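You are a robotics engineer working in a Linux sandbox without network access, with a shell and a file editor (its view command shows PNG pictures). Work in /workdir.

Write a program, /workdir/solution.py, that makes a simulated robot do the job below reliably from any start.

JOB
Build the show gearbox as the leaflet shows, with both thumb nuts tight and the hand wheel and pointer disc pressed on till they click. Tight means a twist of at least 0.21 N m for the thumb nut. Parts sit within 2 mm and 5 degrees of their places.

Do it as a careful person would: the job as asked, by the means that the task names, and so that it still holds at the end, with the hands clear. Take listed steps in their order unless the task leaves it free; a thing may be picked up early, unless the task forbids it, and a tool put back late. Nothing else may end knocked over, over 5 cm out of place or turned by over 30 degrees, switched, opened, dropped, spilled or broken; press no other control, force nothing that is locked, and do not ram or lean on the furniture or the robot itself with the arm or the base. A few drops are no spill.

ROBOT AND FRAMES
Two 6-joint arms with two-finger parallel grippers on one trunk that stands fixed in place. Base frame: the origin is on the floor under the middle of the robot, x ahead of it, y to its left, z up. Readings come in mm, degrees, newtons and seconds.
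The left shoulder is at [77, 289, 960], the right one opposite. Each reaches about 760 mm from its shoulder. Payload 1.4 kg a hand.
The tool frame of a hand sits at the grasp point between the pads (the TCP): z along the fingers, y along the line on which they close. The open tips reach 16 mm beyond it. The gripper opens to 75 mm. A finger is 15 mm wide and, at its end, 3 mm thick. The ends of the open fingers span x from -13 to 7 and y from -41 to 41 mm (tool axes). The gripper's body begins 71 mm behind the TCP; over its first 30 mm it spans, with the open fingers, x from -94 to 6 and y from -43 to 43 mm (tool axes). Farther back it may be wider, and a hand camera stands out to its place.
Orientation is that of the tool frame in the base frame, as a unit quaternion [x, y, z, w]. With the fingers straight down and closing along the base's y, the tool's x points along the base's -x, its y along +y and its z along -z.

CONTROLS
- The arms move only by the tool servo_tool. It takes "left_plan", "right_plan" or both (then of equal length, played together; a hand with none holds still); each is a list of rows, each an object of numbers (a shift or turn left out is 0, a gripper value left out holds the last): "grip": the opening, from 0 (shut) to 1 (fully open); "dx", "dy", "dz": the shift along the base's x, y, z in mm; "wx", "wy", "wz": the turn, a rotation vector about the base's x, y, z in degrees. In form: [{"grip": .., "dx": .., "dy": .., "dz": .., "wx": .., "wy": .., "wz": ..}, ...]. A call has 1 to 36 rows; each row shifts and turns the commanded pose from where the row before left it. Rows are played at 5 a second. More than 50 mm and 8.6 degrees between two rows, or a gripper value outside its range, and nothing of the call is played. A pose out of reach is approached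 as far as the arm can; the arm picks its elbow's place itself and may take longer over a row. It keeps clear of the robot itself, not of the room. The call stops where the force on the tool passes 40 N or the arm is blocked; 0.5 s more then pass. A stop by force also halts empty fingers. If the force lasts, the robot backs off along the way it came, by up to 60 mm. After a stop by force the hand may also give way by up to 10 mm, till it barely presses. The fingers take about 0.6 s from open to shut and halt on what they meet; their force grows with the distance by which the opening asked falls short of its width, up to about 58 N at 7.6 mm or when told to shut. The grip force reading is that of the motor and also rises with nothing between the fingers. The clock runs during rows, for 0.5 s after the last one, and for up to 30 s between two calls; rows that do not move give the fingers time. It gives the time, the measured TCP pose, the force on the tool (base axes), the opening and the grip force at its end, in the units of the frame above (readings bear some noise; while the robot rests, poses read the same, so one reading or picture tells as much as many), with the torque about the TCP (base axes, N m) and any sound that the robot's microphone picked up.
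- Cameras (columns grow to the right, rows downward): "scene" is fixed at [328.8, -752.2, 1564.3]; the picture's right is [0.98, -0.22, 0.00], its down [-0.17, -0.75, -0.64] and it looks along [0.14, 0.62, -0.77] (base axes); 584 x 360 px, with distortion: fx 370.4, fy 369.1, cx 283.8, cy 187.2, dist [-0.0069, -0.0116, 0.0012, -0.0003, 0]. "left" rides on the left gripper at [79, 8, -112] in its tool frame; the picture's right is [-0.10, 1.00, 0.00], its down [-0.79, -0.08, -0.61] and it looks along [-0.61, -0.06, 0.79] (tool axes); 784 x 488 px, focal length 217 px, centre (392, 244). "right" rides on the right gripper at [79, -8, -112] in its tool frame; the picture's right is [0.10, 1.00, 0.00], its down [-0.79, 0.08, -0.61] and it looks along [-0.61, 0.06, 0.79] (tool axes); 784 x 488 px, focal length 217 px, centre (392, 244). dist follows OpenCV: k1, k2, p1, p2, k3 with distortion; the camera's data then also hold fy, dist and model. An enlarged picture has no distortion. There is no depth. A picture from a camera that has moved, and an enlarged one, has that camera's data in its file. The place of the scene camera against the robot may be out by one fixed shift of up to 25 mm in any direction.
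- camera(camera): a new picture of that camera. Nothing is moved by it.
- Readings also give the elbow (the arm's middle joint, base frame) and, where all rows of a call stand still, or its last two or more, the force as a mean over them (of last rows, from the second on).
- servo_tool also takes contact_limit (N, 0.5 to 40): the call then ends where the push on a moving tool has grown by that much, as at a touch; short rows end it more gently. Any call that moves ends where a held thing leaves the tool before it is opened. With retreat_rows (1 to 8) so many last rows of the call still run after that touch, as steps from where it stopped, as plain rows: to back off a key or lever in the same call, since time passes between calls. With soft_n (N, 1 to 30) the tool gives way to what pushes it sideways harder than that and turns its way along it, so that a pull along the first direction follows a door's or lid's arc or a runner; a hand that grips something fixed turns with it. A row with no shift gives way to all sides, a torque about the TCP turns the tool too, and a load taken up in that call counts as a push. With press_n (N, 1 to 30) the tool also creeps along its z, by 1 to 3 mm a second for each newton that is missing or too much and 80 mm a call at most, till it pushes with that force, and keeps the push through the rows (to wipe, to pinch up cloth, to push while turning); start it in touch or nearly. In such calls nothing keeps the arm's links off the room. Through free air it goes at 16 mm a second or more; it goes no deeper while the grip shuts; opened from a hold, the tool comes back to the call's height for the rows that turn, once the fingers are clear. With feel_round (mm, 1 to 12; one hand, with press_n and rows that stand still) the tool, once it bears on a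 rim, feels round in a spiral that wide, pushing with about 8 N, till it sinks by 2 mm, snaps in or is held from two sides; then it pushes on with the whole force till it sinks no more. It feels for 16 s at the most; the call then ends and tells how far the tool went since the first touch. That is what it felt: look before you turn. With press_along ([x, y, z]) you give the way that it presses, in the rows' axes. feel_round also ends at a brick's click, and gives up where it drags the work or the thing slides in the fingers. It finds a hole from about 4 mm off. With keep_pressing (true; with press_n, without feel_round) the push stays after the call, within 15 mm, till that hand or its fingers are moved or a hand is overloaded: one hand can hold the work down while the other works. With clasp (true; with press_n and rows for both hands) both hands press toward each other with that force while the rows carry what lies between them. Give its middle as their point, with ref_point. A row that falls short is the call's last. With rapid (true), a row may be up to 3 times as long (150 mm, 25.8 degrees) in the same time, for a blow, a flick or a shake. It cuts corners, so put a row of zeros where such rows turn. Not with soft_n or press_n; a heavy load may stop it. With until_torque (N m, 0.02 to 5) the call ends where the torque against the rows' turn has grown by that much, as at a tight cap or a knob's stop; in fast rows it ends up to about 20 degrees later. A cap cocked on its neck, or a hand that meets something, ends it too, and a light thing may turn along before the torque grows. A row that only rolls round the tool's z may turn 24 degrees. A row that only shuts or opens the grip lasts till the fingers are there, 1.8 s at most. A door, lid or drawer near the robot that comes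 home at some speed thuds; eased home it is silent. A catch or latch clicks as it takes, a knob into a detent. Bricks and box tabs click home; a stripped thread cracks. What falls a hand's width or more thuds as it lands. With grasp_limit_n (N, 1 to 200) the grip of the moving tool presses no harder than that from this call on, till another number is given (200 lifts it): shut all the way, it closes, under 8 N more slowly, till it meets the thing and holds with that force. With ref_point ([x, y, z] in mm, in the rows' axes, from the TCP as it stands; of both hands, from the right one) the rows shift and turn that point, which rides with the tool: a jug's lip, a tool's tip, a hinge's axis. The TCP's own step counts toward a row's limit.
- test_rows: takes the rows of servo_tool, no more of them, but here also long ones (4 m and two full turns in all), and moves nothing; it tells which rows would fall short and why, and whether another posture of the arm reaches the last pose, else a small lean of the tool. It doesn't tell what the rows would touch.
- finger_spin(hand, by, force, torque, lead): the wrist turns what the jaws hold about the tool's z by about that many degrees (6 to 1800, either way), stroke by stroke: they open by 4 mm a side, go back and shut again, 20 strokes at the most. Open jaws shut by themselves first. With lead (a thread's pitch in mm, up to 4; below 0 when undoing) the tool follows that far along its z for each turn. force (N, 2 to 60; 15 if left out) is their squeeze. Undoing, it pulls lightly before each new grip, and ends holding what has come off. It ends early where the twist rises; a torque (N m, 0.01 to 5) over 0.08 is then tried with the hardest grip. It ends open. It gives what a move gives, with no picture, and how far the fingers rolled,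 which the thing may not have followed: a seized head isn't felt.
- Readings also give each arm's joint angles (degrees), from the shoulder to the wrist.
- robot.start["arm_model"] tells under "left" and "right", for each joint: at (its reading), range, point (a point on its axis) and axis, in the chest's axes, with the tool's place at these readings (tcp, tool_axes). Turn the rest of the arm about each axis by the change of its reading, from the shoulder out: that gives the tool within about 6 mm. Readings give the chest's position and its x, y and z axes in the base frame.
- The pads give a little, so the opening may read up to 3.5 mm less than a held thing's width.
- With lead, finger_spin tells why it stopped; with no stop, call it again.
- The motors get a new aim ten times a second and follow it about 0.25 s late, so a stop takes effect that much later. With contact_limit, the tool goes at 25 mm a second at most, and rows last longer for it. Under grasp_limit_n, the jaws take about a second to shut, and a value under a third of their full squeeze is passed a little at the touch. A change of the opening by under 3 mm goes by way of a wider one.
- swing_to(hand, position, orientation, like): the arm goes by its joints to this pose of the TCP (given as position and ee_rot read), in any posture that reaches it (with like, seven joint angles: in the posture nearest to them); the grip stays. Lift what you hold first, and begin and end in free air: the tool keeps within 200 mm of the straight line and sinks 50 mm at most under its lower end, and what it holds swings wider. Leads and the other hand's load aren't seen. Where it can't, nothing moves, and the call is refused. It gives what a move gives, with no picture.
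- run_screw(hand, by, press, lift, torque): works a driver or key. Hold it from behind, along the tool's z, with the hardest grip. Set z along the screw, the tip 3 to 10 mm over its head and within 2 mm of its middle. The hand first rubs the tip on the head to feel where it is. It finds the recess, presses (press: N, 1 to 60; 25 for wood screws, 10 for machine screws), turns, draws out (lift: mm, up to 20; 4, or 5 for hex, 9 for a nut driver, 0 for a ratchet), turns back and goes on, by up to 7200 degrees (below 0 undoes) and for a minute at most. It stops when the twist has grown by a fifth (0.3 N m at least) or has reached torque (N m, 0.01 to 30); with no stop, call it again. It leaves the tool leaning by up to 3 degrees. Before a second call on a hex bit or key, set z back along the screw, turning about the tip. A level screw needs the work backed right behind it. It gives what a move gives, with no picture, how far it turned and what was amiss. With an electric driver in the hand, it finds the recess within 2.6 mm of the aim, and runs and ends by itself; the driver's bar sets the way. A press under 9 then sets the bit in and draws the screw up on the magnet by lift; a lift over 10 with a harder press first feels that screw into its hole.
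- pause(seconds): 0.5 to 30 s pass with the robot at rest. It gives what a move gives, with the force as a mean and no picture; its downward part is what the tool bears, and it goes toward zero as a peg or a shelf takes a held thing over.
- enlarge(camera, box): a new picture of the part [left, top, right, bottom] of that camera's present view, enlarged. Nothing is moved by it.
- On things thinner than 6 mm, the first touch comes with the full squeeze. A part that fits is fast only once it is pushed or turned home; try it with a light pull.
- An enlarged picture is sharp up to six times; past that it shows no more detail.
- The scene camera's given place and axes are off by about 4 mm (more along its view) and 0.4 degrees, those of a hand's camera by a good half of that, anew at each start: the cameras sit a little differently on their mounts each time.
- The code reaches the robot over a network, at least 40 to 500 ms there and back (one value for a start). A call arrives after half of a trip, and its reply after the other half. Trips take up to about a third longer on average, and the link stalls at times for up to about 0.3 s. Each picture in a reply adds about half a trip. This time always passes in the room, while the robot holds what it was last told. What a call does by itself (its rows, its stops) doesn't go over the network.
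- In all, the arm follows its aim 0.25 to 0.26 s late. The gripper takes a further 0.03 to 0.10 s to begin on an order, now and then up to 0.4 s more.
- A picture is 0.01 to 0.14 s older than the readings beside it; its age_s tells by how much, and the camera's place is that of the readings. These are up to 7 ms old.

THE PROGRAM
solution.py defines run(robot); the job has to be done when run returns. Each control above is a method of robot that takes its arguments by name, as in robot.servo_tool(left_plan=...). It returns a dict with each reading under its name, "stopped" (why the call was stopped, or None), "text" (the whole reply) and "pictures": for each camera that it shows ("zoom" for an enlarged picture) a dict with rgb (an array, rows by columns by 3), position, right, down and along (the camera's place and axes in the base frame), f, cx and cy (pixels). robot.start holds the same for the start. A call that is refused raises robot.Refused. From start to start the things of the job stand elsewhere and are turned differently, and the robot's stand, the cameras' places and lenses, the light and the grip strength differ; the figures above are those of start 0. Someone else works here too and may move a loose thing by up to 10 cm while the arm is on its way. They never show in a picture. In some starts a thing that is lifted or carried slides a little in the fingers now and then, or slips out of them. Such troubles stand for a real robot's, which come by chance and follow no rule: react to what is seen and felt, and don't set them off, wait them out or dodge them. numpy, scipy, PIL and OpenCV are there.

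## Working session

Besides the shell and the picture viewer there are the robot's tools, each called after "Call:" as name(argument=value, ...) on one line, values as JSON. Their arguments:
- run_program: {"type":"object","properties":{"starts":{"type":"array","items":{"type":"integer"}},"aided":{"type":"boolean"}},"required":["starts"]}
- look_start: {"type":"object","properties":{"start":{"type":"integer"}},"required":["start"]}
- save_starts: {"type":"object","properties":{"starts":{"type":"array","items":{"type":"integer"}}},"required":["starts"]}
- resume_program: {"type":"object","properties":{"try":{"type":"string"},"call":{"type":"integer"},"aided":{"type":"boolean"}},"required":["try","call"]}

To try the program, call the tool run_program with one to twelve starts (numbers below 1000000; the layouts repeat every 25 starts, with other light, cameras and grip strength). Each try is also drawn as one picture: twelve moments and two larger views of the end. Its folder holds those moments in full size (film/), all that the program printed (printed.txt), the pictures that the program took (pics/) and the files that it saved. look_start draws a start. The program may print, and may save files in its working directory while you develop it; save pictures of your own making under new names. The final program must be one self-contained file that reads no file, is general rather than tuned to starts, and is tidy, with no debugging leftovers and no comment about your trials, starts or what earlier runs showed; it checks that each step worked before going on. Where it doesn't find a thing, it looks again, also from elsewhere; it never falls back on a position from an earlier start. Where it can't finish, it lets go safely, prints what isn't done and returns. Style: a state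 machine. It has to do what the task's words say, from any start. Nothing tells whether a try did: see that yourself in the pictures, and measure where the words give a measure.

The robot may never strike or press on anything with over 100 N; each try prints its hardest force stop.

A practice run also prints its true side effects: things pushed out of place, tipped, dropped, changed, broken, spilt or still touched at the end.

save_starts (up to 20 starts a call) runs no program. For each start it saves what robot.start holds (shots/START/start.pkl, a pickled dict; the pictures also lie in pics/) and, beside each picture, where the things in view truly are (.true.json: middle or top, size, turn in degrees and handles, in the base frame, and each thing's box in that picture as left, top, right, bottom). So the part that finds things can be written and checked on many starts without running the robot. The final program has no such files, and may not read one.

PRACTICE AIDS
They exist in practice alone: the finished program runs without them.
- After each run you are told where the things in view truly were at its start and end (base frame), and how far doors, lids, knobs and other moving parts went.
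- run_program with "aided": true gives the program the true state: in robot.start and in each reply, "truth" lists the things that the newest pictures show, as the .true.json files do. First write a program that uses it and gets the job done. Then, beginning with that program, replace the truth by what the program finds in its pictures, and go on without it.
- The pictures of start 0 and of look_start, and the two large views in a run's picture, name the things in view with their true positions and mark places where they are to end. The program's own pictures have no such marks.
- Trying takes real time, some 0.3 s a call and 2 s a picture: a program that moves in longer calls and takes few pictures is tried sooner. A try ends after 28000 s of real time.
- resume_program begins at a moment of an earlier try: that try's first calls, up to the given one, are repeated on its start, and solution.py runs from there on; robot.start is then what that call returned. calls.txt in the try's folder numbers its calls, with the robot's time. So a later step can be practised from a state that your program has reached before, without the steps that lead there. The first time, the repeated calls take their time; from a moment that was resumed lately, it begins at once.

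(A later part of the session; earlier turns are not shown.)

View /workdir/view/a.png

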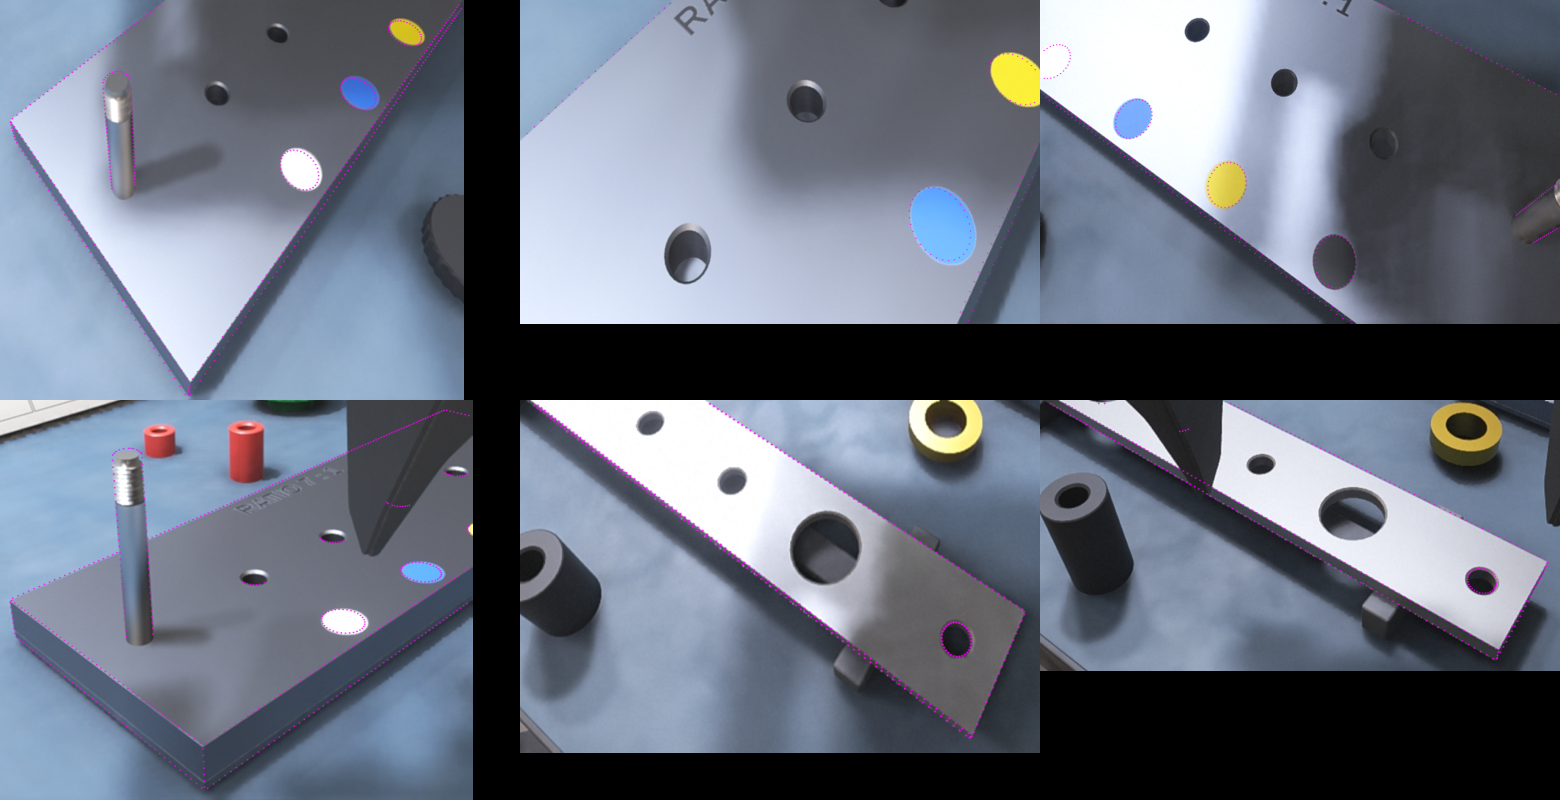

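```bash
cd /workdir && ls -la . src tools cache runs && nproc && free -g
```

```text
.:
total 68
drwxr-xr-x 10 agent agent  4096 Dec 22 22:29 .
drwxr-xr-x 22 root  root   4096 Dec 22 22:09 ..
drwxr-xr-x  2 agent agent  4096 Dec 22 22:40 cache
drwxr-xr-x  2 agent agent  4096 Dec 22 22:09 pics
drwxr-xr-x 16 agent agent  4096 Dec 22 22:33 runs
drwxr-xr-x 14 agent agent  4096 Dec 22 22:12 shots
-rw-r--r--  1 agent agent 22903 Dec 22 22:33 solution.py
drwxr-xr-x  2 agent agent  4096 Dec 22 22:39 src
drwxr-xr-x  3 agent agent  4096 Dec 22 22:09 start0
drwxr-xr-x  2 agent agent  4096 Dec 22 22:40 tools
drwxr-xr-x  2 agent agent  4096 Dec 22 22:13 view

cache:
total 310132
drwxr-xr-x  2 agent agent      4096 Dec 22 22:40 .
drwxr-xr-x 10 agent agent      4096 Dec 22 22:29 ..
-rw-r--r--  1 agent agent  30506952 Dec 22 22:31 cal0.pkl
-rw-r--r--  1 agent agent  30508484 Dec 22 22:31 cal1.pkl
-rw-r--r--  1 agent agent  30508044 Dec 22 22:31 cal2.pkl
-rw-r--r--  1 agent agent  30506944 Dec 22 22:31 cal4.pkl
-rw-r--r--  1 agent agent  30506806 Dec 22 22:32 cal5.pkl
-rw-r--r--  1 agent agent  30506651 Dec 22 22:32 cal7.pkl
-rw-r--r--  1 agent agent  30506799 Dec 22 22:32 cal9.pkl
-rw-r--r--  1 agent agent 104007256 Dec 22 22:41 close.pkl

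runs:
total 64
drwxr-xr-x 16 agent agent 4096 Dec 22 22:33 .
drwxr-xr-x 10 agent agent 4096 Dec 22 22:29 ..
drwxr-xr-x  4 agent agent 4096 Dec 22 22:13 002_start0
drwxr-xr-x  4 agent agent 4096 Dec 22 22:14 003_start11
drwxr-xr-x  4 agent agent 4096 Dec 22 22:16 004_start11
drwxr-xr-x  4 agent agent 4096 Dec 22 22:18 005_start2
drwxr-xr-x  4 agent agent 4096 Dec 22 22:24 006_start0
drwxr-xr-x  4 agent agent 4096 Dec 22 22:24 006_start11
drwxr-xr-x  4 agent agent 4096 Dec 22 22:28 007_start0
drwxr-xr-x  4 agent agent 4096 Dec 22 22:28 007_start1
drwxr-xr-x  4 agent agent 4096 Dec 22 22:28 007_start2
drwxr-xr-x  4 agent agent 4096 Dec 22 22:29 007_start4
drwxr-xr-x  4 agent agent 4096 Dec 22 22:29 007_start5
drwxr-xr-x  4 agent agent 4096 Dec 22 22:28 007_start7
drwxr-xr-x  4 agent agent 4096 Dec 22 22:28 007_start9
drwxr-xr-x  4 agent agent 4096 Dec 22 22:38 008_start2

src:
total 52
drwxr-xr-x  2 agent agent 4096 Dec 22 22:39 .
drwxr-xr-x 10 agent agent 4096 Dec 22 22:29 ..
-rw-r--r--  1 agent agent 4571 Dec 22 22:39 10_geometry.py
-rw-r--r--  1 agent agent 8411 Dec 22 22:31 20_arm.py
-rw-r--r--  1 agent agent 7228 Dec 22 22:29 30_calibrate.py
-rw-r--r--  1 agent agent 5312 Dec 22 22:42 40_shape.py
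-rw-r--r--  1 agent agent 7385 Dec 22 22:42 50_fit.py

tools:
total 48
drwxr-xr-x  2 agent agent 4096 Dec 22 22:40 .
drwxr-xr-x 10 agent agent 4096 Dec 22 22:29 ..
-rw-r--r--  1 agent agent 1965 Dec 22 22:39 closeups.py
-rw-r--r--  1 agent agent 2835 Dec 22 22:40 dev.py
-rw-r--r--  1 agent agent 1310 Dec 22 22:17 explore_base.py
-rw-r--r--  1 agent agent 3193 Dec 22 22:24 fitkin.py
-rw-r--r--  1 agent agent 1202 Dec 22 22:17 kin.py
-rw-r--r--  1 agent agent  634 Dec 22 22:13 mont.py
-rw-r--r--  1 agent agent  789 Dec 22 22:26 recorder.py
-rw-r--r--  1 agent agent 4935 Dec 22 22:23 sfm.py
-rw-r--r--  1 agent agent 4041 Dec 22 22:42 shapes_fit.py
2
               total        used        free      shared  buff/cache   available
Mem:               3           0           3           0           0           3
Swap:              0           0           0
```

```bash
cd /workdir && cat src/10_geometry.py src/20_arm.py
```

```text
"""Builds the show gearbox with two soft arms and their hand cameras.

The arms first survey the bench and calibrate themselves from the pictures. A state
machine then takes the leaflet's steps in order: look, grasp, carry, align, seat, check.
Lengths are in mm, angles in degrees unless noted, and poses are 4 x 4 matrices.
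"""
import itertools
from dataclasses import dataclass, field

import cv2
import numpy as np
from scipy import ndimage
from scipy.optimize import linear_sum_assignment
from scipy.spatial import ConvexHull
from scipy.spatial.transform import Rotation

# ---------------------------------------------------------------- geometry

UP = np.array([0.0, 0.0, 1.0])
BENCH = 740.0


def pose(position=(0, 0, 0), rotation=np.eye(3)):
    out = np.eye(4)
    out[:3, :3] = rotation
    out[:3, 3] = position
    return out


def turn(vector):
    """Rotation matrix of a rotation vector in degrees."""
    return cv2.Rodrigues(np.radians(np.asarray(vector, float)))[0]


def turn_of(rotation):
    return Rotation.from_matrix(rotation[..., :3, :3]).as_rotvec(degrees=True)


def inverse(frame):
    return pose(-frame[:3, :3].T @ frame[:3, 3], frame[:3, :3].T)


def apply(frame, points):
    return np.asarray(points, float) @ frame[:3, :3].T + frame[:3, 3]


def shifted(frame, shift):
    return pose(frame[:3, 3] + shift, frame[:3, :3])


def nudged(frame, step):
    """The frame shifted by step[:3] and turned about its own origin by step[3:]."""
    return pose(frame[:3, 3] + step[:3], turn(step[3:]) @ frame[:3, :3])


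def difference(goal, frame):
    """The step that nudges frame to goal."""
    return np.r_[goal[:3, 3] - frame[:3, 3], turn_of(goal[:3, :3] @ frame[:3, :3].T)]


def turn_about(point, vector):
    rotation = turn(vector)
    return pose(point - rotation @ point, rotation)


def norm(vectors):
    return np.linalg.norm(vectors, axis=-1)


def unit(vectors):
    return vectors / np.maximum(norm(vectors), 1e-9)[..., None]


def skew(vectors):
    return np.cross(np.eye(3), vectors[..., None, :])


def wrap(angle, period=360.0):
    return (angle + period / 2) % period - period / 2


def heading(vector):
    return np.degrees(np.arctan2(vector[1], vector[0]))


def lean_of(frame):
    return np.degrees(np.arccos(np.clip(frame[2, 2], -1, 1)))


def turn_between(start, end):
    """The shortest rotation vector that takes one direction to another."""
    axis = np.cross(start, end)
    return unit(axis) * np.degrees(np.arctan2(norm(axis), start @ end))


def hand_rotation(yaw, tilt):
    """Fingers down, closing level, then tilted to point outward along the heading yaw."""
    return turn([0, 0, yaw]) @ turn([0, -tilt, 0]) @ np.diag([-1.0, 1.0, -1.0])


class View:
    """A picture with its pinhole model; frame is the camera's pose in the room."""

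    def __init__(self, picture):
        self.rgb = np.ascontiguousarray(picture["rgb"], np.uint8)
        axes = np.c_[picture["right"], picture["down"], picture["along"]]
        self.read = pose(picture["position"], Rotation.from_matrix(axes).as_matrix())
        self.frame = self.read
        self.focal = float(picture["f"])
        self.centre = np.array([picture["cx"], picture["cy"]]) - 0.5
        self.size = np.array(self.rgb.shape[1::-1])
        self.arm = self.joints = self.play = self.opening = None
        self.cache = {}

    @property
    def eye(self):
        return self.frame[:3, 3]

    def project(self, points):
        """Pixels and depths of room points."""
        local = (np.asarray(points, float) - self.eye) @ self.frame[:3, :3]
        depth = local[..., 2]
        return self.centre + self.focal * local[..., :2] / np.maximum(depth, 1)[..., None], depth

    def shows(self, pixels, depth, margin=1.0):
        return (depth > 15) & ((pixels >= margin) & (pixels <= self.size - 1 - margin)).all(-1)

    def rays(self, pixels):
        flat = (np.asarray(pixels, float) - self.centre) / self.focal
        return np.concatenate([flat, np.ones(flat.shape[:-1] + (1,))], -1) @ self.frame[:3, :3].T


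def sample(image, pixels):
    """Bilinear values of an image at an array of pixel positions of any shape."""
    count, width = pixels.size // 2, 1024
    grid = np.zeros((-(-max(count, 1) // width) * width, 2), np.float32)
    grid[:count] = np.clip(pixels.reshape(-1, 2), -10, 10000)
    values = cv2.remap(image, grid.reshape(-1, width, 2), None, cv2.INTER_LINEAR,
                       borderMode=cv2.BORDER_REPLICATE)
    return values.reshape((-1,) + image.shape[2:])[:count].reshape(pixels.shape[:-1] + image.shape[2:])
# ---------------------------------------------------------------- the arms

FULL_OPENING = 75.0
LINK_MASSES = np.array([0.0, 1.3, 1.0, 0.45, 0.4, 0.7])
JOINT_PLAY = np.array([0.10, 0.02, 0.02, 0.0, 0.07, 0.03])
# What calibration finds for an arm: joint offsets, sag of joints 2 to 5 in degrees per N m,
# shift and turn of the arm's foot, and turn of the camera on its mount.
ERROR_MEAN = np.r_[np.zeros(6), 0.04, 0.03, 0.42, 0.5, np.zeros(9)]
ERROR_SPREAD = np.r_[1.5, 1.0, 1.0, 3.0, 3.0, 3.0, 0.04, 0.05, 0.15, 0.3,
                     10.0, 10.0, 10.0, 0.7, 0.7, 0.01, 0.2, 0.2, 0.2]


class Arm:
    """One arm: its kinematics, its calibrated errors and its moves in true room coordinates."""

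    def __init__(self, robot, side):
        self.robot, self.side = robot, side
        self.outward = 1.0 if side == "left" else -1.0
        start = robot.start
        model = start["arm_model"][side]
        chest = pose(start["chest position"], np.array(start["chest axes"]).T)
        self.used = [k for k, axis in enumerate(model["axis"]) if any(axis)]
        self.axes = unit(np.array(model["axis"])[self.used] @ chest[:3, :3].T)
        self.points = apply(chest, np.array(model["point"])[self.used])
        self.zero = np.array(model["at"])[self.used]
        self.limits = np.array(model["range"])[self.used]
        tool_axes = Rotation.from_matrix(np.array(model["tool_axes"]).T).as_matrix()
        self.zero_tool = chest @ pose(model["tcp"], tool_axes)
        self.foot = self.points[0]
        self.read_mount = inverse(self.zero_tool) @ View(start["pictures"][side]).read
        self.mount_shift = np.zeros(3)
        self.errors = ERROR_MEAN.copy()
        self.levelling = np.eye(4)
        self.joints, self.play = self.zero, np.zeros(6)
        self.update(start)

    # Kinematics.

    def chain(self, joints):
        """Tool pose, joint axes and points on them for these joint angles."""
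        frame, axes, points = np.eye(4), np.empty((6, 3)), np.empty((6, 3))
        for k in range(6):
            axes[k], points[k] = frame[:3, :3] @ self.axes[k], apply(frame, self.points[k])
            frame = frame @ turn_about(self.points[k], self.axes[k] * (joints[k] - self.zero[k]))
        return frame @ self.zero_tool, axes, points

    def jacobian(self, joints, point=None):
        """Step of a point that rides on the tool, per degree of each joint."""
        tool, axes, points = self.chain(joints)
        point = tool[:3, 3] if point is None else point
        return np.c_[np.radians(np.cross(axes, point - points)), axes].T

    def solve(self, tool):
        """Joint angles for a tool pose, elbow up, or None if the links are too short."""
        wrist = apply(tool, [-44, 0, -200])
        joints = np.array([heading(wrist - self.foot) * self.axes[0, 2], 35, 80, 50, 90, 0])
        for _ in range(25):
            miss = difference(tool, self.chain(joints)[0])
            if np.abs(miss).max() < 0.01:
                return joints
            step = np.linalg.lstsq(self.jacobian(joints), miss, rcond=1e-4)[0]
            joints = joints + step * min(1.0, 35 / np.abs(step).max())
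            joints[2] = max(joints[2], 16.0)
        return None

    def slack(self, tool):
        """Degrees that the tightest joint has to spare at this true tool pose; below 0: out of reach."""
        joints = self.solve(inverse(self.foot_error(self.errors)) @ tool)
        if joints is None:
            return -90.0
        joints = joints - self.errors[:6]
        return min(np.min(joints - self.limits[:, 0]), np.min(self.limits[:, 1] - joints), (joints[2] - 20) / 2)

    # Readings against truth.

    def foot_error(self, errors):
        return self.levelling @ shifted(turn_about(self.foot, errors[13:16]), errors[10:13])

    def correction(self, joints, play, errors):
        """The motion that takes a pose as it is read to where it truly is."""
        tool, axes, points = self.chain(joints)
        middles = np.r_[(points[:4] + points[1:5]) / 2, [points[5], apply(tool, [-35, 0, -90])]]
        weights = LINK_MASSES[:, None] * -9.81e-3 * UP
        loads = [np.cross(middles[k:] - points[k], weights[k:]).sum(0) @ axes[k] for k in range(1, 5)]
        bent = joints + play + errors[:6] + np.r_[0, errors[6:10] * loads, 0]
        return self.foot_error(errors) @ self.chain(bent)[0] @ inverse(tool)

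    def mount(self, errors=None):
        errors = self.errors if errors is None else errors
        return nudged(self.read_mount, np.r_[self.mount_shift, errors[16:19]])

    def camera_frame(self, view, errors):
        tool = view.read @ inverse(self.read_mount)
        return self.correction(view.joints, view.play, errors) @ tool @ self.mount(errors)

    def as_read(self, tool):
        """The reading at which the tool truly has this pose."""
        read = inverse(self.correction(self.joints, 0, self.errors)) @ tool
        if norm(difference(read, self.read)) < 15:
            joints = self.joints + np.linalg.solve(self.jacobian(self.joints), difference(read, self.read))
            return inverse(self.correction(joints, self.play, self.errors)) @ tool
        joints = self.solve(inverse(self.foot_error(self.errors)) @ tool)
        if joints is None:
            return read
        return inverse(self.correction(joints - self.errors[:6], 0, self.errors)) @ tool

    @property
    def tool(self):
        return self.correction(self.joints, self.play, self.errors) @ self.read

    def update(self, reply):
        def reading(name):
            return np.array(reply[f"{self.side}_{name}"], float)

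        joints = reading("joint angles")[self.used]
        self.play = np.clip(self.play - (joints - self.joints), -JOINT_PLAY, JOINT_PLAY)
        self.joints = joints
        self.read = pose(reading("position"), Rotation.from_quat(reading("ee_rot")).as_matrix())
        self.force = reading("mean force" if f"{self.side}_mean force" in reply else "contact_force")
        self.opening = float(reading("opening"))
        self.reply = reply
        return reply

    # Moves and pictures.

    def play_rows(self, rows, **options):
        for first in range(0, len(rows), 36):
            self.update(self.robot.servo_tool(**{f"{self.side}_plan": rows[first:first + 36]}, **options))
            if self.reply["stopped"]:
                return False
        return True

    def move(self, *tools, stride=40.0, swing=8.0, opening=None, settle=0, **options):
        """Goes through true tool poses in straight lines; False if the move was stopped."""
        rows, at = [], self.read
        for tool in tools:
            goal = self.as_read(tool)
            step = difference(goal, at)
            count = int(np.ceil(max(norm(step[:3]) / stride, norm(step[3:]) / swing, 1e-6)))
            rows += [row(step / count) for _ in range(count)]
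            at = goal
        if opening is not None:
            rows[0]["grip"] = float(np.clip(opening / FULL_OPENING, 0, 1))
        return self.play_rows(rows + [row(np.zeros(6))] * settle, **options)

    def grip(self, opening, **options):
        return self.play_rows([{"grip": float(np.clip(opening / FULL_OPENING, 0, 1))}], **options)

    def look(self, points=None, zoom=6.0):
        """A picture from the hand camera: the whole view, or enlarged round some room points."""
        if points is None:
            picture = self.robot.camera(camera=self.side)["pictures"][self.side]
        else:
            whole = View(self.robot.start["pictures"][self.side])
            whole.frame = self.tool @ self.mount()
            picture = self.robot.enlarge(camera=self.side, box=box_round(whole, points, zoom))["pictures"]["zoom"]
        view = View(picture)
        view.arm, view.joints, view.play, view.opening = self, self.joints, self.play, self.opening
        view.frame = self.camera_frame(view, self.errors)
        return view


def row(step):
    return dict(zip(("dx", "dy", "dz", "wx", "wy", "wz"), map(float, step)))


def box_round(view, points, zoom):
    """The box of a view, of the view's own shape, that holds these points."""
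    pixels = np.clip(view.project(points)[0], 0, view.size)
    low, high = pixels.min(0), pixels.max(0)
    size = view.size * np.clip(((high - low) / view.size).max(), 1 / zoom, 1)
    corner = np.clip((low + high - size) / 2, 0, view.size - size)
    return [int(round(value)) for value in np.r_[corner, corner + size]]
```

```bash
cd /workdir && cat src/30_calibrate.py src/40_shape.py src/50_fit.py
```

```text
# ---------------------------------------------------------------- self-calibration

HAND_OUTLINE = np.array([[x, side * y, z] for side in (-1, 1) for x, y, z in
                         ((12, 46, 22), (14, 72, -62), (14, 60, -100), (-5, 40, -135))], float)


def hand_mask(view):
    """True where a whole hand-camera picture may show the hand itself."""
    mask = np.zeros(view.rgb.shape[:2], np.uint8)
    pixels = view.project(apply(view.frame @ inverse(view.arm.read_mount), HAND_OUTLINE))[0]
    cv2.fillConvexPoly(mask, cv2.convexHull(pixels.astype(np.int32)), 1)
    return mask > 0


def feature_tracks(views):
    """Spots seen in several views, as arrays of view index, track index and ideal image point."""
    sift = cv2.SIFT_create(1800, contrastThreshold=0.02, enable_precise_upscale=True)
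    spots, codes = [], []
    for view in views:
        grey = cv2.cvtColor(view.rgb, cv2.COLOR_RGB2GRAY)
        found, code = sift.detectAndCompute(grey, (~hand_mask(view)).astype(np.uint8))
        spots.append((np.array([key.pt for key in found]) - view.centre) / view.focal)
        codes.append(np.sqrt(code / code.sum(1, keepdims=True)))
    parent = {}

    def root(node):
        while parent.setdefault(node, node) != node:
            parent[node] = parent[parent[node]]
            node = parent[node]
        return node

    for a, b in itertools.combinations(range(len(views)), 2):
        if views[a].frame[:3, 2] @ views[b].frame[:3, 2] < 0.4:
            continue
        gap = 1 - codes[a] @ codes[b].T
        own = np.arange(len(gap))
        best, least, mutual = gap.argmin(1), gap.min(1), gap.argmin(0)
        gap[own, best] = 1
        good = own[(mutual[best] == own) & (least < 0.55 * gap.min(1))]
        if len(good) < 18:
            continue
        agree = cv2.findEssentialMat(spots[a][good], spots[b][best[good]], np.eye(3), cv2.RANSAC, 0.999,
                                     0.7 / views[a].focal)[1]
        if agree is not None and agree.sum() >= 16:
            for k in good[agree.ravel() > 0]:
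                parent[root((a, k))] = root((b, best[k]))
    tracks = {}
    for node in list(parent):
        tracks.setdefault(root(node), []).append(node)
    tracks = [track for track in tracks.values() if 3 <= len(track) == len({view for view, _ in track})]
    return (np.array([view for track in tracks for view, _ in track], int),
            np.array([k for k, track in enumerate(tracks) for _ in track], int),
            np.array([spots[view][k] for track in tracks for view, k in track]))


def pose_doubt(view):
    """Covariance of a hand camera's pose about the calibrated model: mostly play in the joints."""
    by_joint = view.arm.jacobian(view.joints, view.read[:3, 3]) * (0.015 + 0.6 * JOINT_PLAY)
    return by_joint @ by_joint.T + np.diag([0.15] * 3 + [0.02] * 3) ** 2


def summed(index, values, count):
    out = np.zeros((count,) + values.shape[1:])
    np.add.at(out, index, values)
    return out


def spot_equations(views, tracks, spots, scale):
    """Normal equations for the views' poses with the spots eliminated, and how to update the spots."""
    in_view, in_track, seen = tracks
    frames = np.array([view.frame for view in views])[in_view]
    arm = spots[in_track] - frames[:, :3, 3]
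    local = np.einsum("nji,nj->ni", frames[:, :3, :3], arm)
    depth, focal = np.maximum(local[:, 2:], 20), views[0].focal
    miss = focal * (local[:, :2] / depth - seen)
    weight = (local[:, 2] > 20) / (scale ** 2 + norm(miss) ** 2)
    slope = np.concatenate([np.tile(np.eye(2), (len(seen), 1, 1)), -(local[:, :2] / depth)[..., None]], 2)
    by_spot = (focal / depth)[..., None] * slope @ frames[:, :3, :3].transpose(0, 2, 1)
    by_view = np.concatenate([-by_spot, np.radians(by_spot @ skew(arm))], 2)
    spot_t, view_t = (weight[:, None, None] * part.transpose(0, 2, 1) for part in (by_spot, by_view))
    damping = np.eye(3) / (0.2 * norm(spots - views[0].eye) + 50)[:, None, None] ** 2
    spot_inverse = np.linalg.inv(summed(in_track, spot_t @ by_spot, len(spots)) + damping)
    spot_pull = summed(in_track, (spot_t @ miss[..., None])[..., 0], len(spots))
    mixed = np.zeros((len(views), 6, len(spots), 3))
    mixed[in_view, :, in_track] = view_t @ by_spot
    mixed = mixed.reshape(-1, len(spots), 3)
    reduced = np.einsum("amj,mjk->amk", mixed, spot_inverse).reshape(len(mixed), -1)
    mixed = mixed.reshape(len(mixed), -1)
    matrix = -reduced @ mixed.T
    for k, block in enumerate(summed(in_view, view_t @ by_view, len(views))):
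        matrix[6 * k:6 * k + 6, 6 * k:6 * k + 6] += block
    pull = summed(in_view, (view_t @ miss[..., None])[..., 0], len(views)).ravel() - reduced @ spot_pull.ravel()

    def moved_spots(view_steps):
        return spots - np.einsum("mij,mj->mi", spot_inverse, spot_pull + (view_steps @ mixed).reshape(-1, 3))

    return matrix, pull, moved_spots, norm(miss)


def triangulate(views, tracks):
    in_view, in_track, seen = tracks
    frames = np.array([view.frame for view in views])[in_view]
    rays = unit(np.einsum("nij,nj->ni", frames[:, :3, :3], np.c_[seen, np.ones(len(seen))]))
    across = np.eye(3) - 0.9999 * rays[:, :, None] * rays[:, None, :]
    count = in_track.max() + 1
    pull = summed(in_track, across @ (frames[:, :3, 3] + 800 * rays)[..., None], count)
    return np.linalg.solve(summed(in_track, across, count), pull)[..., 0]


def calibrate(arms, views):
    """Bundle adjustment that finds the arms' errors; gives the median miss in pixels."""
    tracks = feature_tracks(views)
    if len(tracks[0]) < 500:
        return np.inf
    poses, each = 6 * len(views), len(ERROR_MEAN)
    for scale, rounds in ((20, 4), (8, 4), (3, 4), (1, 5), (0.5, 8)):
        spots = triangulate(views, tracks)
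        for _ in range(rounds):
            size = poses + each * len(arms)
            matrix, pull = np.zeros((size, size)), np.zeros(size)
            matrix[:poses, :poses], pull[:poses], moved_spots, misses = spot_equations(views, tracks, spots, scale)
            matrix[poses:, poses:] = np.diag(np.tile(ERROR_SPREAD, len(arms)) ** -2)
            pull[poses:] = np.concatenate([(arm.errors - ERROR_MEAN) / ERROR_SPREAD ** 2 for arm in arms])
            for k, view in enumerate(views):
                arm = view.arm
                model = arm.camera_frame(view, arm.errors)
                by_error = [difference(model, arm.camera_frame(view, arm.errors + 0.01 * step)) * 100
                            for step in np.eye(each)]
                slope = np.r_[np.eye(6), by_error]
                index = np.r_[6 * k + np.arange(6), poses + each * arms.index(arm) + np.arange(each)]
                weighted = slope @ np.linalg.inv(pose_doubt(view))
                matrix[np.ix_(index, index)] += weighted @ slope.T
                pull[index] += weighted @ difference(view.frame, model)
            step = -np.linalg.solve(matrix, pull)
            spots = moved_spots(step[:poses])
            for view, part in zip(views, step[:poses].reshape(-1, 6)):
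                view.frame = nudged(view.frame, part)
            for arm, part in zip(arms, step[poses:].reshape(-1, each)):
                arm.errors = arm.errors + part
    return float(np.median(misses))
# ---------------------------------------------------------------- shapes


class Shape:
    """A union of convex solids, each given by its corners.

    Its upward faces may bear marks (loops of points) and bores (x, radius, z, bevel).
    """

    def __init__(self, solids, bores=(), marks=(), spacing=1.0):
        hulls = [ConvexHull(corners) for corners in solids]
        self.planes = [np.unique(hull.equations.round(4), axis=0) for hull in hulls]
        self.balls = [(hull.points.mean(0), norm(hull.points - hull.points.mean(0)).max()) for hull in hulls]
        self.corners = np.concatenate(solids)
        self.height, self.radius = self.corners[:, 2].max(), norm(self.corners[:, :2]).max()
        edges = [edge + (k,) for k, hull in enumerate(hulls) for edge in self.edges_of(hull)]
        edges += [edge + (-1,) for bore in bores for edge in self.rims_of(*bore)]
        edges += [(a, b, UP, UP, True, -1) for loop in marks for a, b in zip(loop, np.roll(loop, 1, 0))]
        starts, ends, first, second, sharp, owner = map(np.array, zip(*edges))
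        counts = np.maximum(np.round(norm(ends - starts) / spacing), 1).astype(int)
        edge = np.repeat(np.arange(len(edges)), counts)
        along = np.concatenate([(np.arange(count) + 0.5) / count for count in counts])
        points = starts[edge] + along[:, None] * (ends - starts)[edge]
        bare = np.ones(len(points), bool)
        for k, planes in enumerate(self.planes):
            bare &= np.isin(owner[edge], (k, -1)) | ((points @ planes[:, :3].T + planes[:, 3]).max(1) > 0.02)
        edge, self.points = edge[bare], points[bare]
        self.tangents, self.lengths = unit(ends - starts)[edge], (norm(ends - starts) / counts)[edge]
        self.faces, self.sharp, self.sunk = np.stack([first[edge], second[edge]]), sharp[edge], owner[edge] < 0

    @staticmethod
    def edges_of(hull):
        normals = hull.equations[:, :3]
        for face, (corners, neighbours) in enumerate(zip(hull.simplices, hull.neighbors)):
            for k, other in enumerate(neighbours):
                bend = normals[face] @ normals[other]
                if face < other and bend < 0.9999:
                    yield *hull.points[corners[[k - 1, k - 2]]], normals[face], normals[other], bend < 0.3

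    @staticmethod
    def rims_of(x, radius, z, bevel):
        inner, outer = ring(radius, z - bevel, x, count=32), ring(radius + bevel, z, x, count=32)
        for k in range(32):
            wall = unit([x, 0, z - bevel] - (inner[k] + inner[k - 1]) / 2)
            slope = unit(wall + UP) if bevel else UP
            yield inner[k], inner[k - 1], slope, wall, True
            if bevel:
                yield outer[k], outer[k - 1], UP, slope, False

    def distance(self, points):
        """A lower bound of the points' distances from the shape; below 0 inside it."""
        return np.min([(points @ planes[:, :3].T + planes[:, 3]).max(-1) for planes in self.planes], 0)

    def hides(self, points, eye, margin):
        """Which points the shape, grown by the margin, hides from the eye."""
        hidden, rays = np.zeros(len(points), bool), eye - points
        directions = unit(rays)
        for planes, (middle, reach) in zip(self.planes, self.balls):
            offset = eye - middle
            near = ~hidden & (offset @ offset - (directions @ offset) ** 2 < (reach + abs(margin)) ** 2)
            if near.any():
                outside = points[near] @ planes[:, :3].T + planes[:, 3] - margin
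                rate = rays[near] @ planes[:, :3].T + 1e-9
                crossing = -outside / rate
                hidden[near] = (np.where(rate < 0, crossing, 0).max(1, initial=0)
                                < np.where(rate > 0, crossing, 1).min(1, initial=1))
        return hidden

    def contour(self, eye):
        """Indices of the edge points that show from the eye, given in the shape's own frame."""
        front = ((eye - self.points) * self.faces).sum(-1) > 0
        index = np.flatnonzero((front[0] != front[1]) | (front[0] & self.sharp))
        return index[~self.hides(self.points[index] + self.sunk[index, None] * UP, eye, -0.03)]


def ring(radius, z, x=0.0, y=0.0, count=None):
    angles = np.linspace(0, 2 * np.pi, count or int(24 + 1.5 * radius), endpoint=False)
    return np.c_[x + radius * np.cos(angles), y + radius * np.sin(angles), np.full(len(angles), z)]


def drum(radius, low, high, bevel=0.0, x=0.0):
    levels = [(radius - bevel, low), (radius, low + bevel), (radius, high - bevel), (radius - bevel, high)]
    return np.concatenate([ring(r, z, x, count=int(24 + 1.5 * radius)) for r, z in levels[::1 if bevel else 3]])


def block(xs, ys, zs):
    return np.array(list(itertools.product(xs, ys, zs)), float)


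def gear(teeth, low, high, bevel=0.9, root=3.1, w0=2.2, w1=1.78, w2=0.7, tip=2.2):
    """The root disc and the bevelled teeth of a module 2.5 gear, with a tooth along x."""
    pitch = 1.25 * teeth
    flank = ((pitch - root - 0.4, w0), (pitch, w1), (pitch + tip, w2))
    tooth = np.array([(r, side * half * narrow, z) for r, half in flank for side in (-1, 1)
                      for narrow, z in ((0.3, low), (1, low + bevel), (1, high - bevel), (0.3, high))])
    return [drum(pitch - root, low, high)] + [tooth @ turn([0, 0, 360 * k / teeth]) for k in range(teeth)]
# ---------------------------------------------------------------- fitting shapes to pictures


class Contour:
    """The edges of a shape that one view should show, other bodies being in the way."""

    def __init__(self, view, shape, frame, others=(), most=500):
        self.view, self.shape = view, shape
        index = shape.contour(apply(inverse(frame), view.eye))
        index = index[view.shows(*view.project(apply(frame, shape.points[index])), margin=3)]
        length = np.cumsum(shape.lengths[index])
        index = index[np.diff(length // max(0.6, length.max(initial=0) / most), prepend=-1) > 0]
        for other, place in others:
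            own = inverse(place)
            index = index[~other.hides(apply(own @ frame, shape.points[index]), apply(own, view.eye), 0.8)]
        self.index, self.points, self.tangents = index, shape.points[index], shape.tangents[index]
        depth = view.project(apply(frame, self.points))[1]
        self.scale = view.focal / np.median(depth) if len(index) else 1.0

    def drawn(self, frame):
        """Pixels of the edge points and the edges' normals there."""
        pixels = self.view.project(apply(frame, self.points))[0]
        along = unit(self.view.project(apply(frame, self.points + 0.1 * self.tangents))[0] - pixels)
        return pixels, along[:, ::-1] * [1, -1]

    def scores(self, frame, shifts, blur):
        """How well the picture's edges agree with the contour, for each shift of the shape."""
        normals = self.drawn(frame)[1]
        pixels = self.view.project(apply(frame, self.points) + shifts[:, None])[0]
        field = sample(edge_field(self.view, max(0.7, round(2 * blur * self.scale) / 2)), pixels)
        return np.einsum("spc,pc->s", field, doubled(normals).astype(np.float32)) / max(len(normals), 1)

    def offsets(self, frame, reach):
        """Pixels along each normal to the likeliest edge within reach, and that edge's weight."""
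        pixels, normals = self.drawn(frame)
        span = max(reach * self.scale, 1.5)
        steps = np.arange(-np.ceil(span) - 1.5, np.ceil(span) + 1.6, 0.5)
        line = pixels[:, None] + steps[:, None] * normals[:, None]
        along = (normals[:, ::-1] * [1, -1])[:, None] * np.clip(0.3 * self.scale, 0.4, 2.0)
        colours = sum(sample(smoothed(self.view), line + side * along) for side in (-1, 0, 1)) / 3
        strength = norm(colours[:, 2:] - colours[:, :-2])
        before, here, after = strength[:, :-2], strength[:, 1:-1], strength[:, 2:]
        merit = ((here > before) & (here >= after)) * here * np.exp(-(steps[2:-2] / span) ** 2)
        best = np.arange(len(pixels)), merit.argmax(1)
        peak = 0.25 * (after[best] - before[best]) / np.maximum(2 * here[best] - before[best] - after[best], 1e-3)
        weight = (merit[best] > 0) * here[best] ** 3 / (here[best] ** 3 + 5.0 ** 3)
        return steps[2:-2][best[1]] + np.clip(peak, -0.5, 0.5), weight

    def slopes(self, frame, pivot):
        """Pixels along each normal per mm and degree that the shape moves about the pivot."""
        pixels, normals = self.drawn(frame)
        points = apply(frame, self.points)
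        moves = [np.eye(3)[k] for k in range(3)] + [np.radians(np.cross(axis, points - pivot)) for axis in np.eye(3)]
        return np.stack([((self.view.project(points + 0.1 * move)[0] - pixels) * normals).sum(1) * 10
                         for move in moves], 1)


def doubled(normals):
    return np.stack([normals[..., 0] ** 2 - normals[..., 1] ** 2, 2 * normals[..., 0] * normals[..., 1]], -1)


def smoothed(view):
    if "smooth" not in view.cache:
        view.cache["smooth"] = cv2.GaussianBlur(view.rgb.astype(np.float32), (0, 0), 0.7)
    return view.cache["smooth"]


def edge_directions(rgb, blur):
    """Per pixel, the edge normal with its angle doubled: of length near 1 on an edge, else near 0."""
    soft = cv2.GaussianBlur(rgb.astype(np.float32), (0, 0), blur)
    across, down = (cv2.Sobel(soft, -1, 1 - k, k, scale=1 / 8) for k in (0, 1))
    xx, yy, xy = (np.einsum("ijc,ijc->ij", a, b) for a, b in ((across, across), (down, down), (across, down)))
    return np.dstack([xx - yy, 2 * xy]) / (xx + yy + np.float32(12 / np.hypot(blur, 1)) ** 2)[..., None]


def edge_field(view, blur):
    if blur not in view.cache:
        view.cache[blur] = edge_directions(view.rgb, blur)
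    return view.cache[blur]


@dataclass
class Fit:
    frame: np.ndarray
    support: float = 0.0
    doubt: np.ndarray = None


def grid(*axes):
    """All sums of multiples of some steps; each axis is (step vector, count to either side)."""
    lines = [np.arange(-count, count + 1)[:, None] * np.asarray(step, float) for step, count in axes]
    return np.array([sum(parts) for parts in itertools.product(*lines)])


def search(shape, frames, views, shifts, others=lambda view: (), blur=0.4):
    """The best of some poses, each tried at all the shifts."""
    best = Fit(frames[0], -1.0)
    for frame in frames:
        contours = [Contour(view, shape, frame, others(view), most=250) for view in views]
        weights = [len(contour.index) * min(contour.scale, 2.0) for contour in contours]
        if sum(weights) > 10:
            scores = sum(weight * contour.scores(frame, shifts, blur)
                         for contour, weight in zip(contours, weights) if weight) / sum(weights)
            if scores.max() > best.support:
                best = Fit(shifted(frame, shifts[scores.argmax()]), float(scores.max()))
    return best


def refine(shape, frame, views, doubt, others=lambda view: (), expected=None, pivot=(0, 0, 0),
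           reaches=(1.2, 0.7, 0.4)):
    """Robust least-squares fit of a shape's edges to the views.

    doubt is the covariance, about the expected pose, of the pivot's place and of the turn round it.
    """
    centred = pose(pivot)
    expected = (frame if expected is None else expected) @ centred
    prior = np.linalg.inv(doubt)
    matrix, support = prior, 0.0
    for reach in reaches:
        contours = [Contour(view, shape, frame, others(view)) for view in views]
        contours = [contour for contour in contours if len(contour.index) > 8]
        if not contours:
            return Fit(frame, 0.0, doubt)
        slopes = np.concatenate([contour.slopes(frame, apply(frame, pivot)) for contour in contours])
        offsets, strength = np.concatenate([contour.offsets(frame, reach) for contour in contours], 1)
        scale = np.concatenate([np.full(len(contour.index), contour.scale) for contour in contours])
        noise, step = np.hypot(0.45, 0.1 * scale), np.zeros(6)
        for tolerance in (reach * scale, 0.5 * reach * scale, 0.25 * reach * scale, 0, 0):
            agreement = 1 / (1 + ((offsets - slopes @ step) / (1.5 * np.maximum(tolerance, noise))) ** 2) ** 2
            weight = strength * agreement / (2 * noise) ** 2
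            matrix = prior + (slopes.T * weight) @ slopes
            step = np.linalg.solve(matrix, slopes.T @ (weight * offsets) + prior @ difference(expected, frame @ centred))
        support = np.average(strength * (np.abs(offsets - slopes @ step) < 2 * noise), weights=np.minimum(scale, 2))
        frame = nudged(frame @ centred, step) @ inverse(centred)
    return Fit(frame, float(support), np.linalg.inv(matrix))


def spread(across, height, lean, spin):
    return np.diag(np.array([across, across, height, lean, lean, spin], float) ** 2)
```

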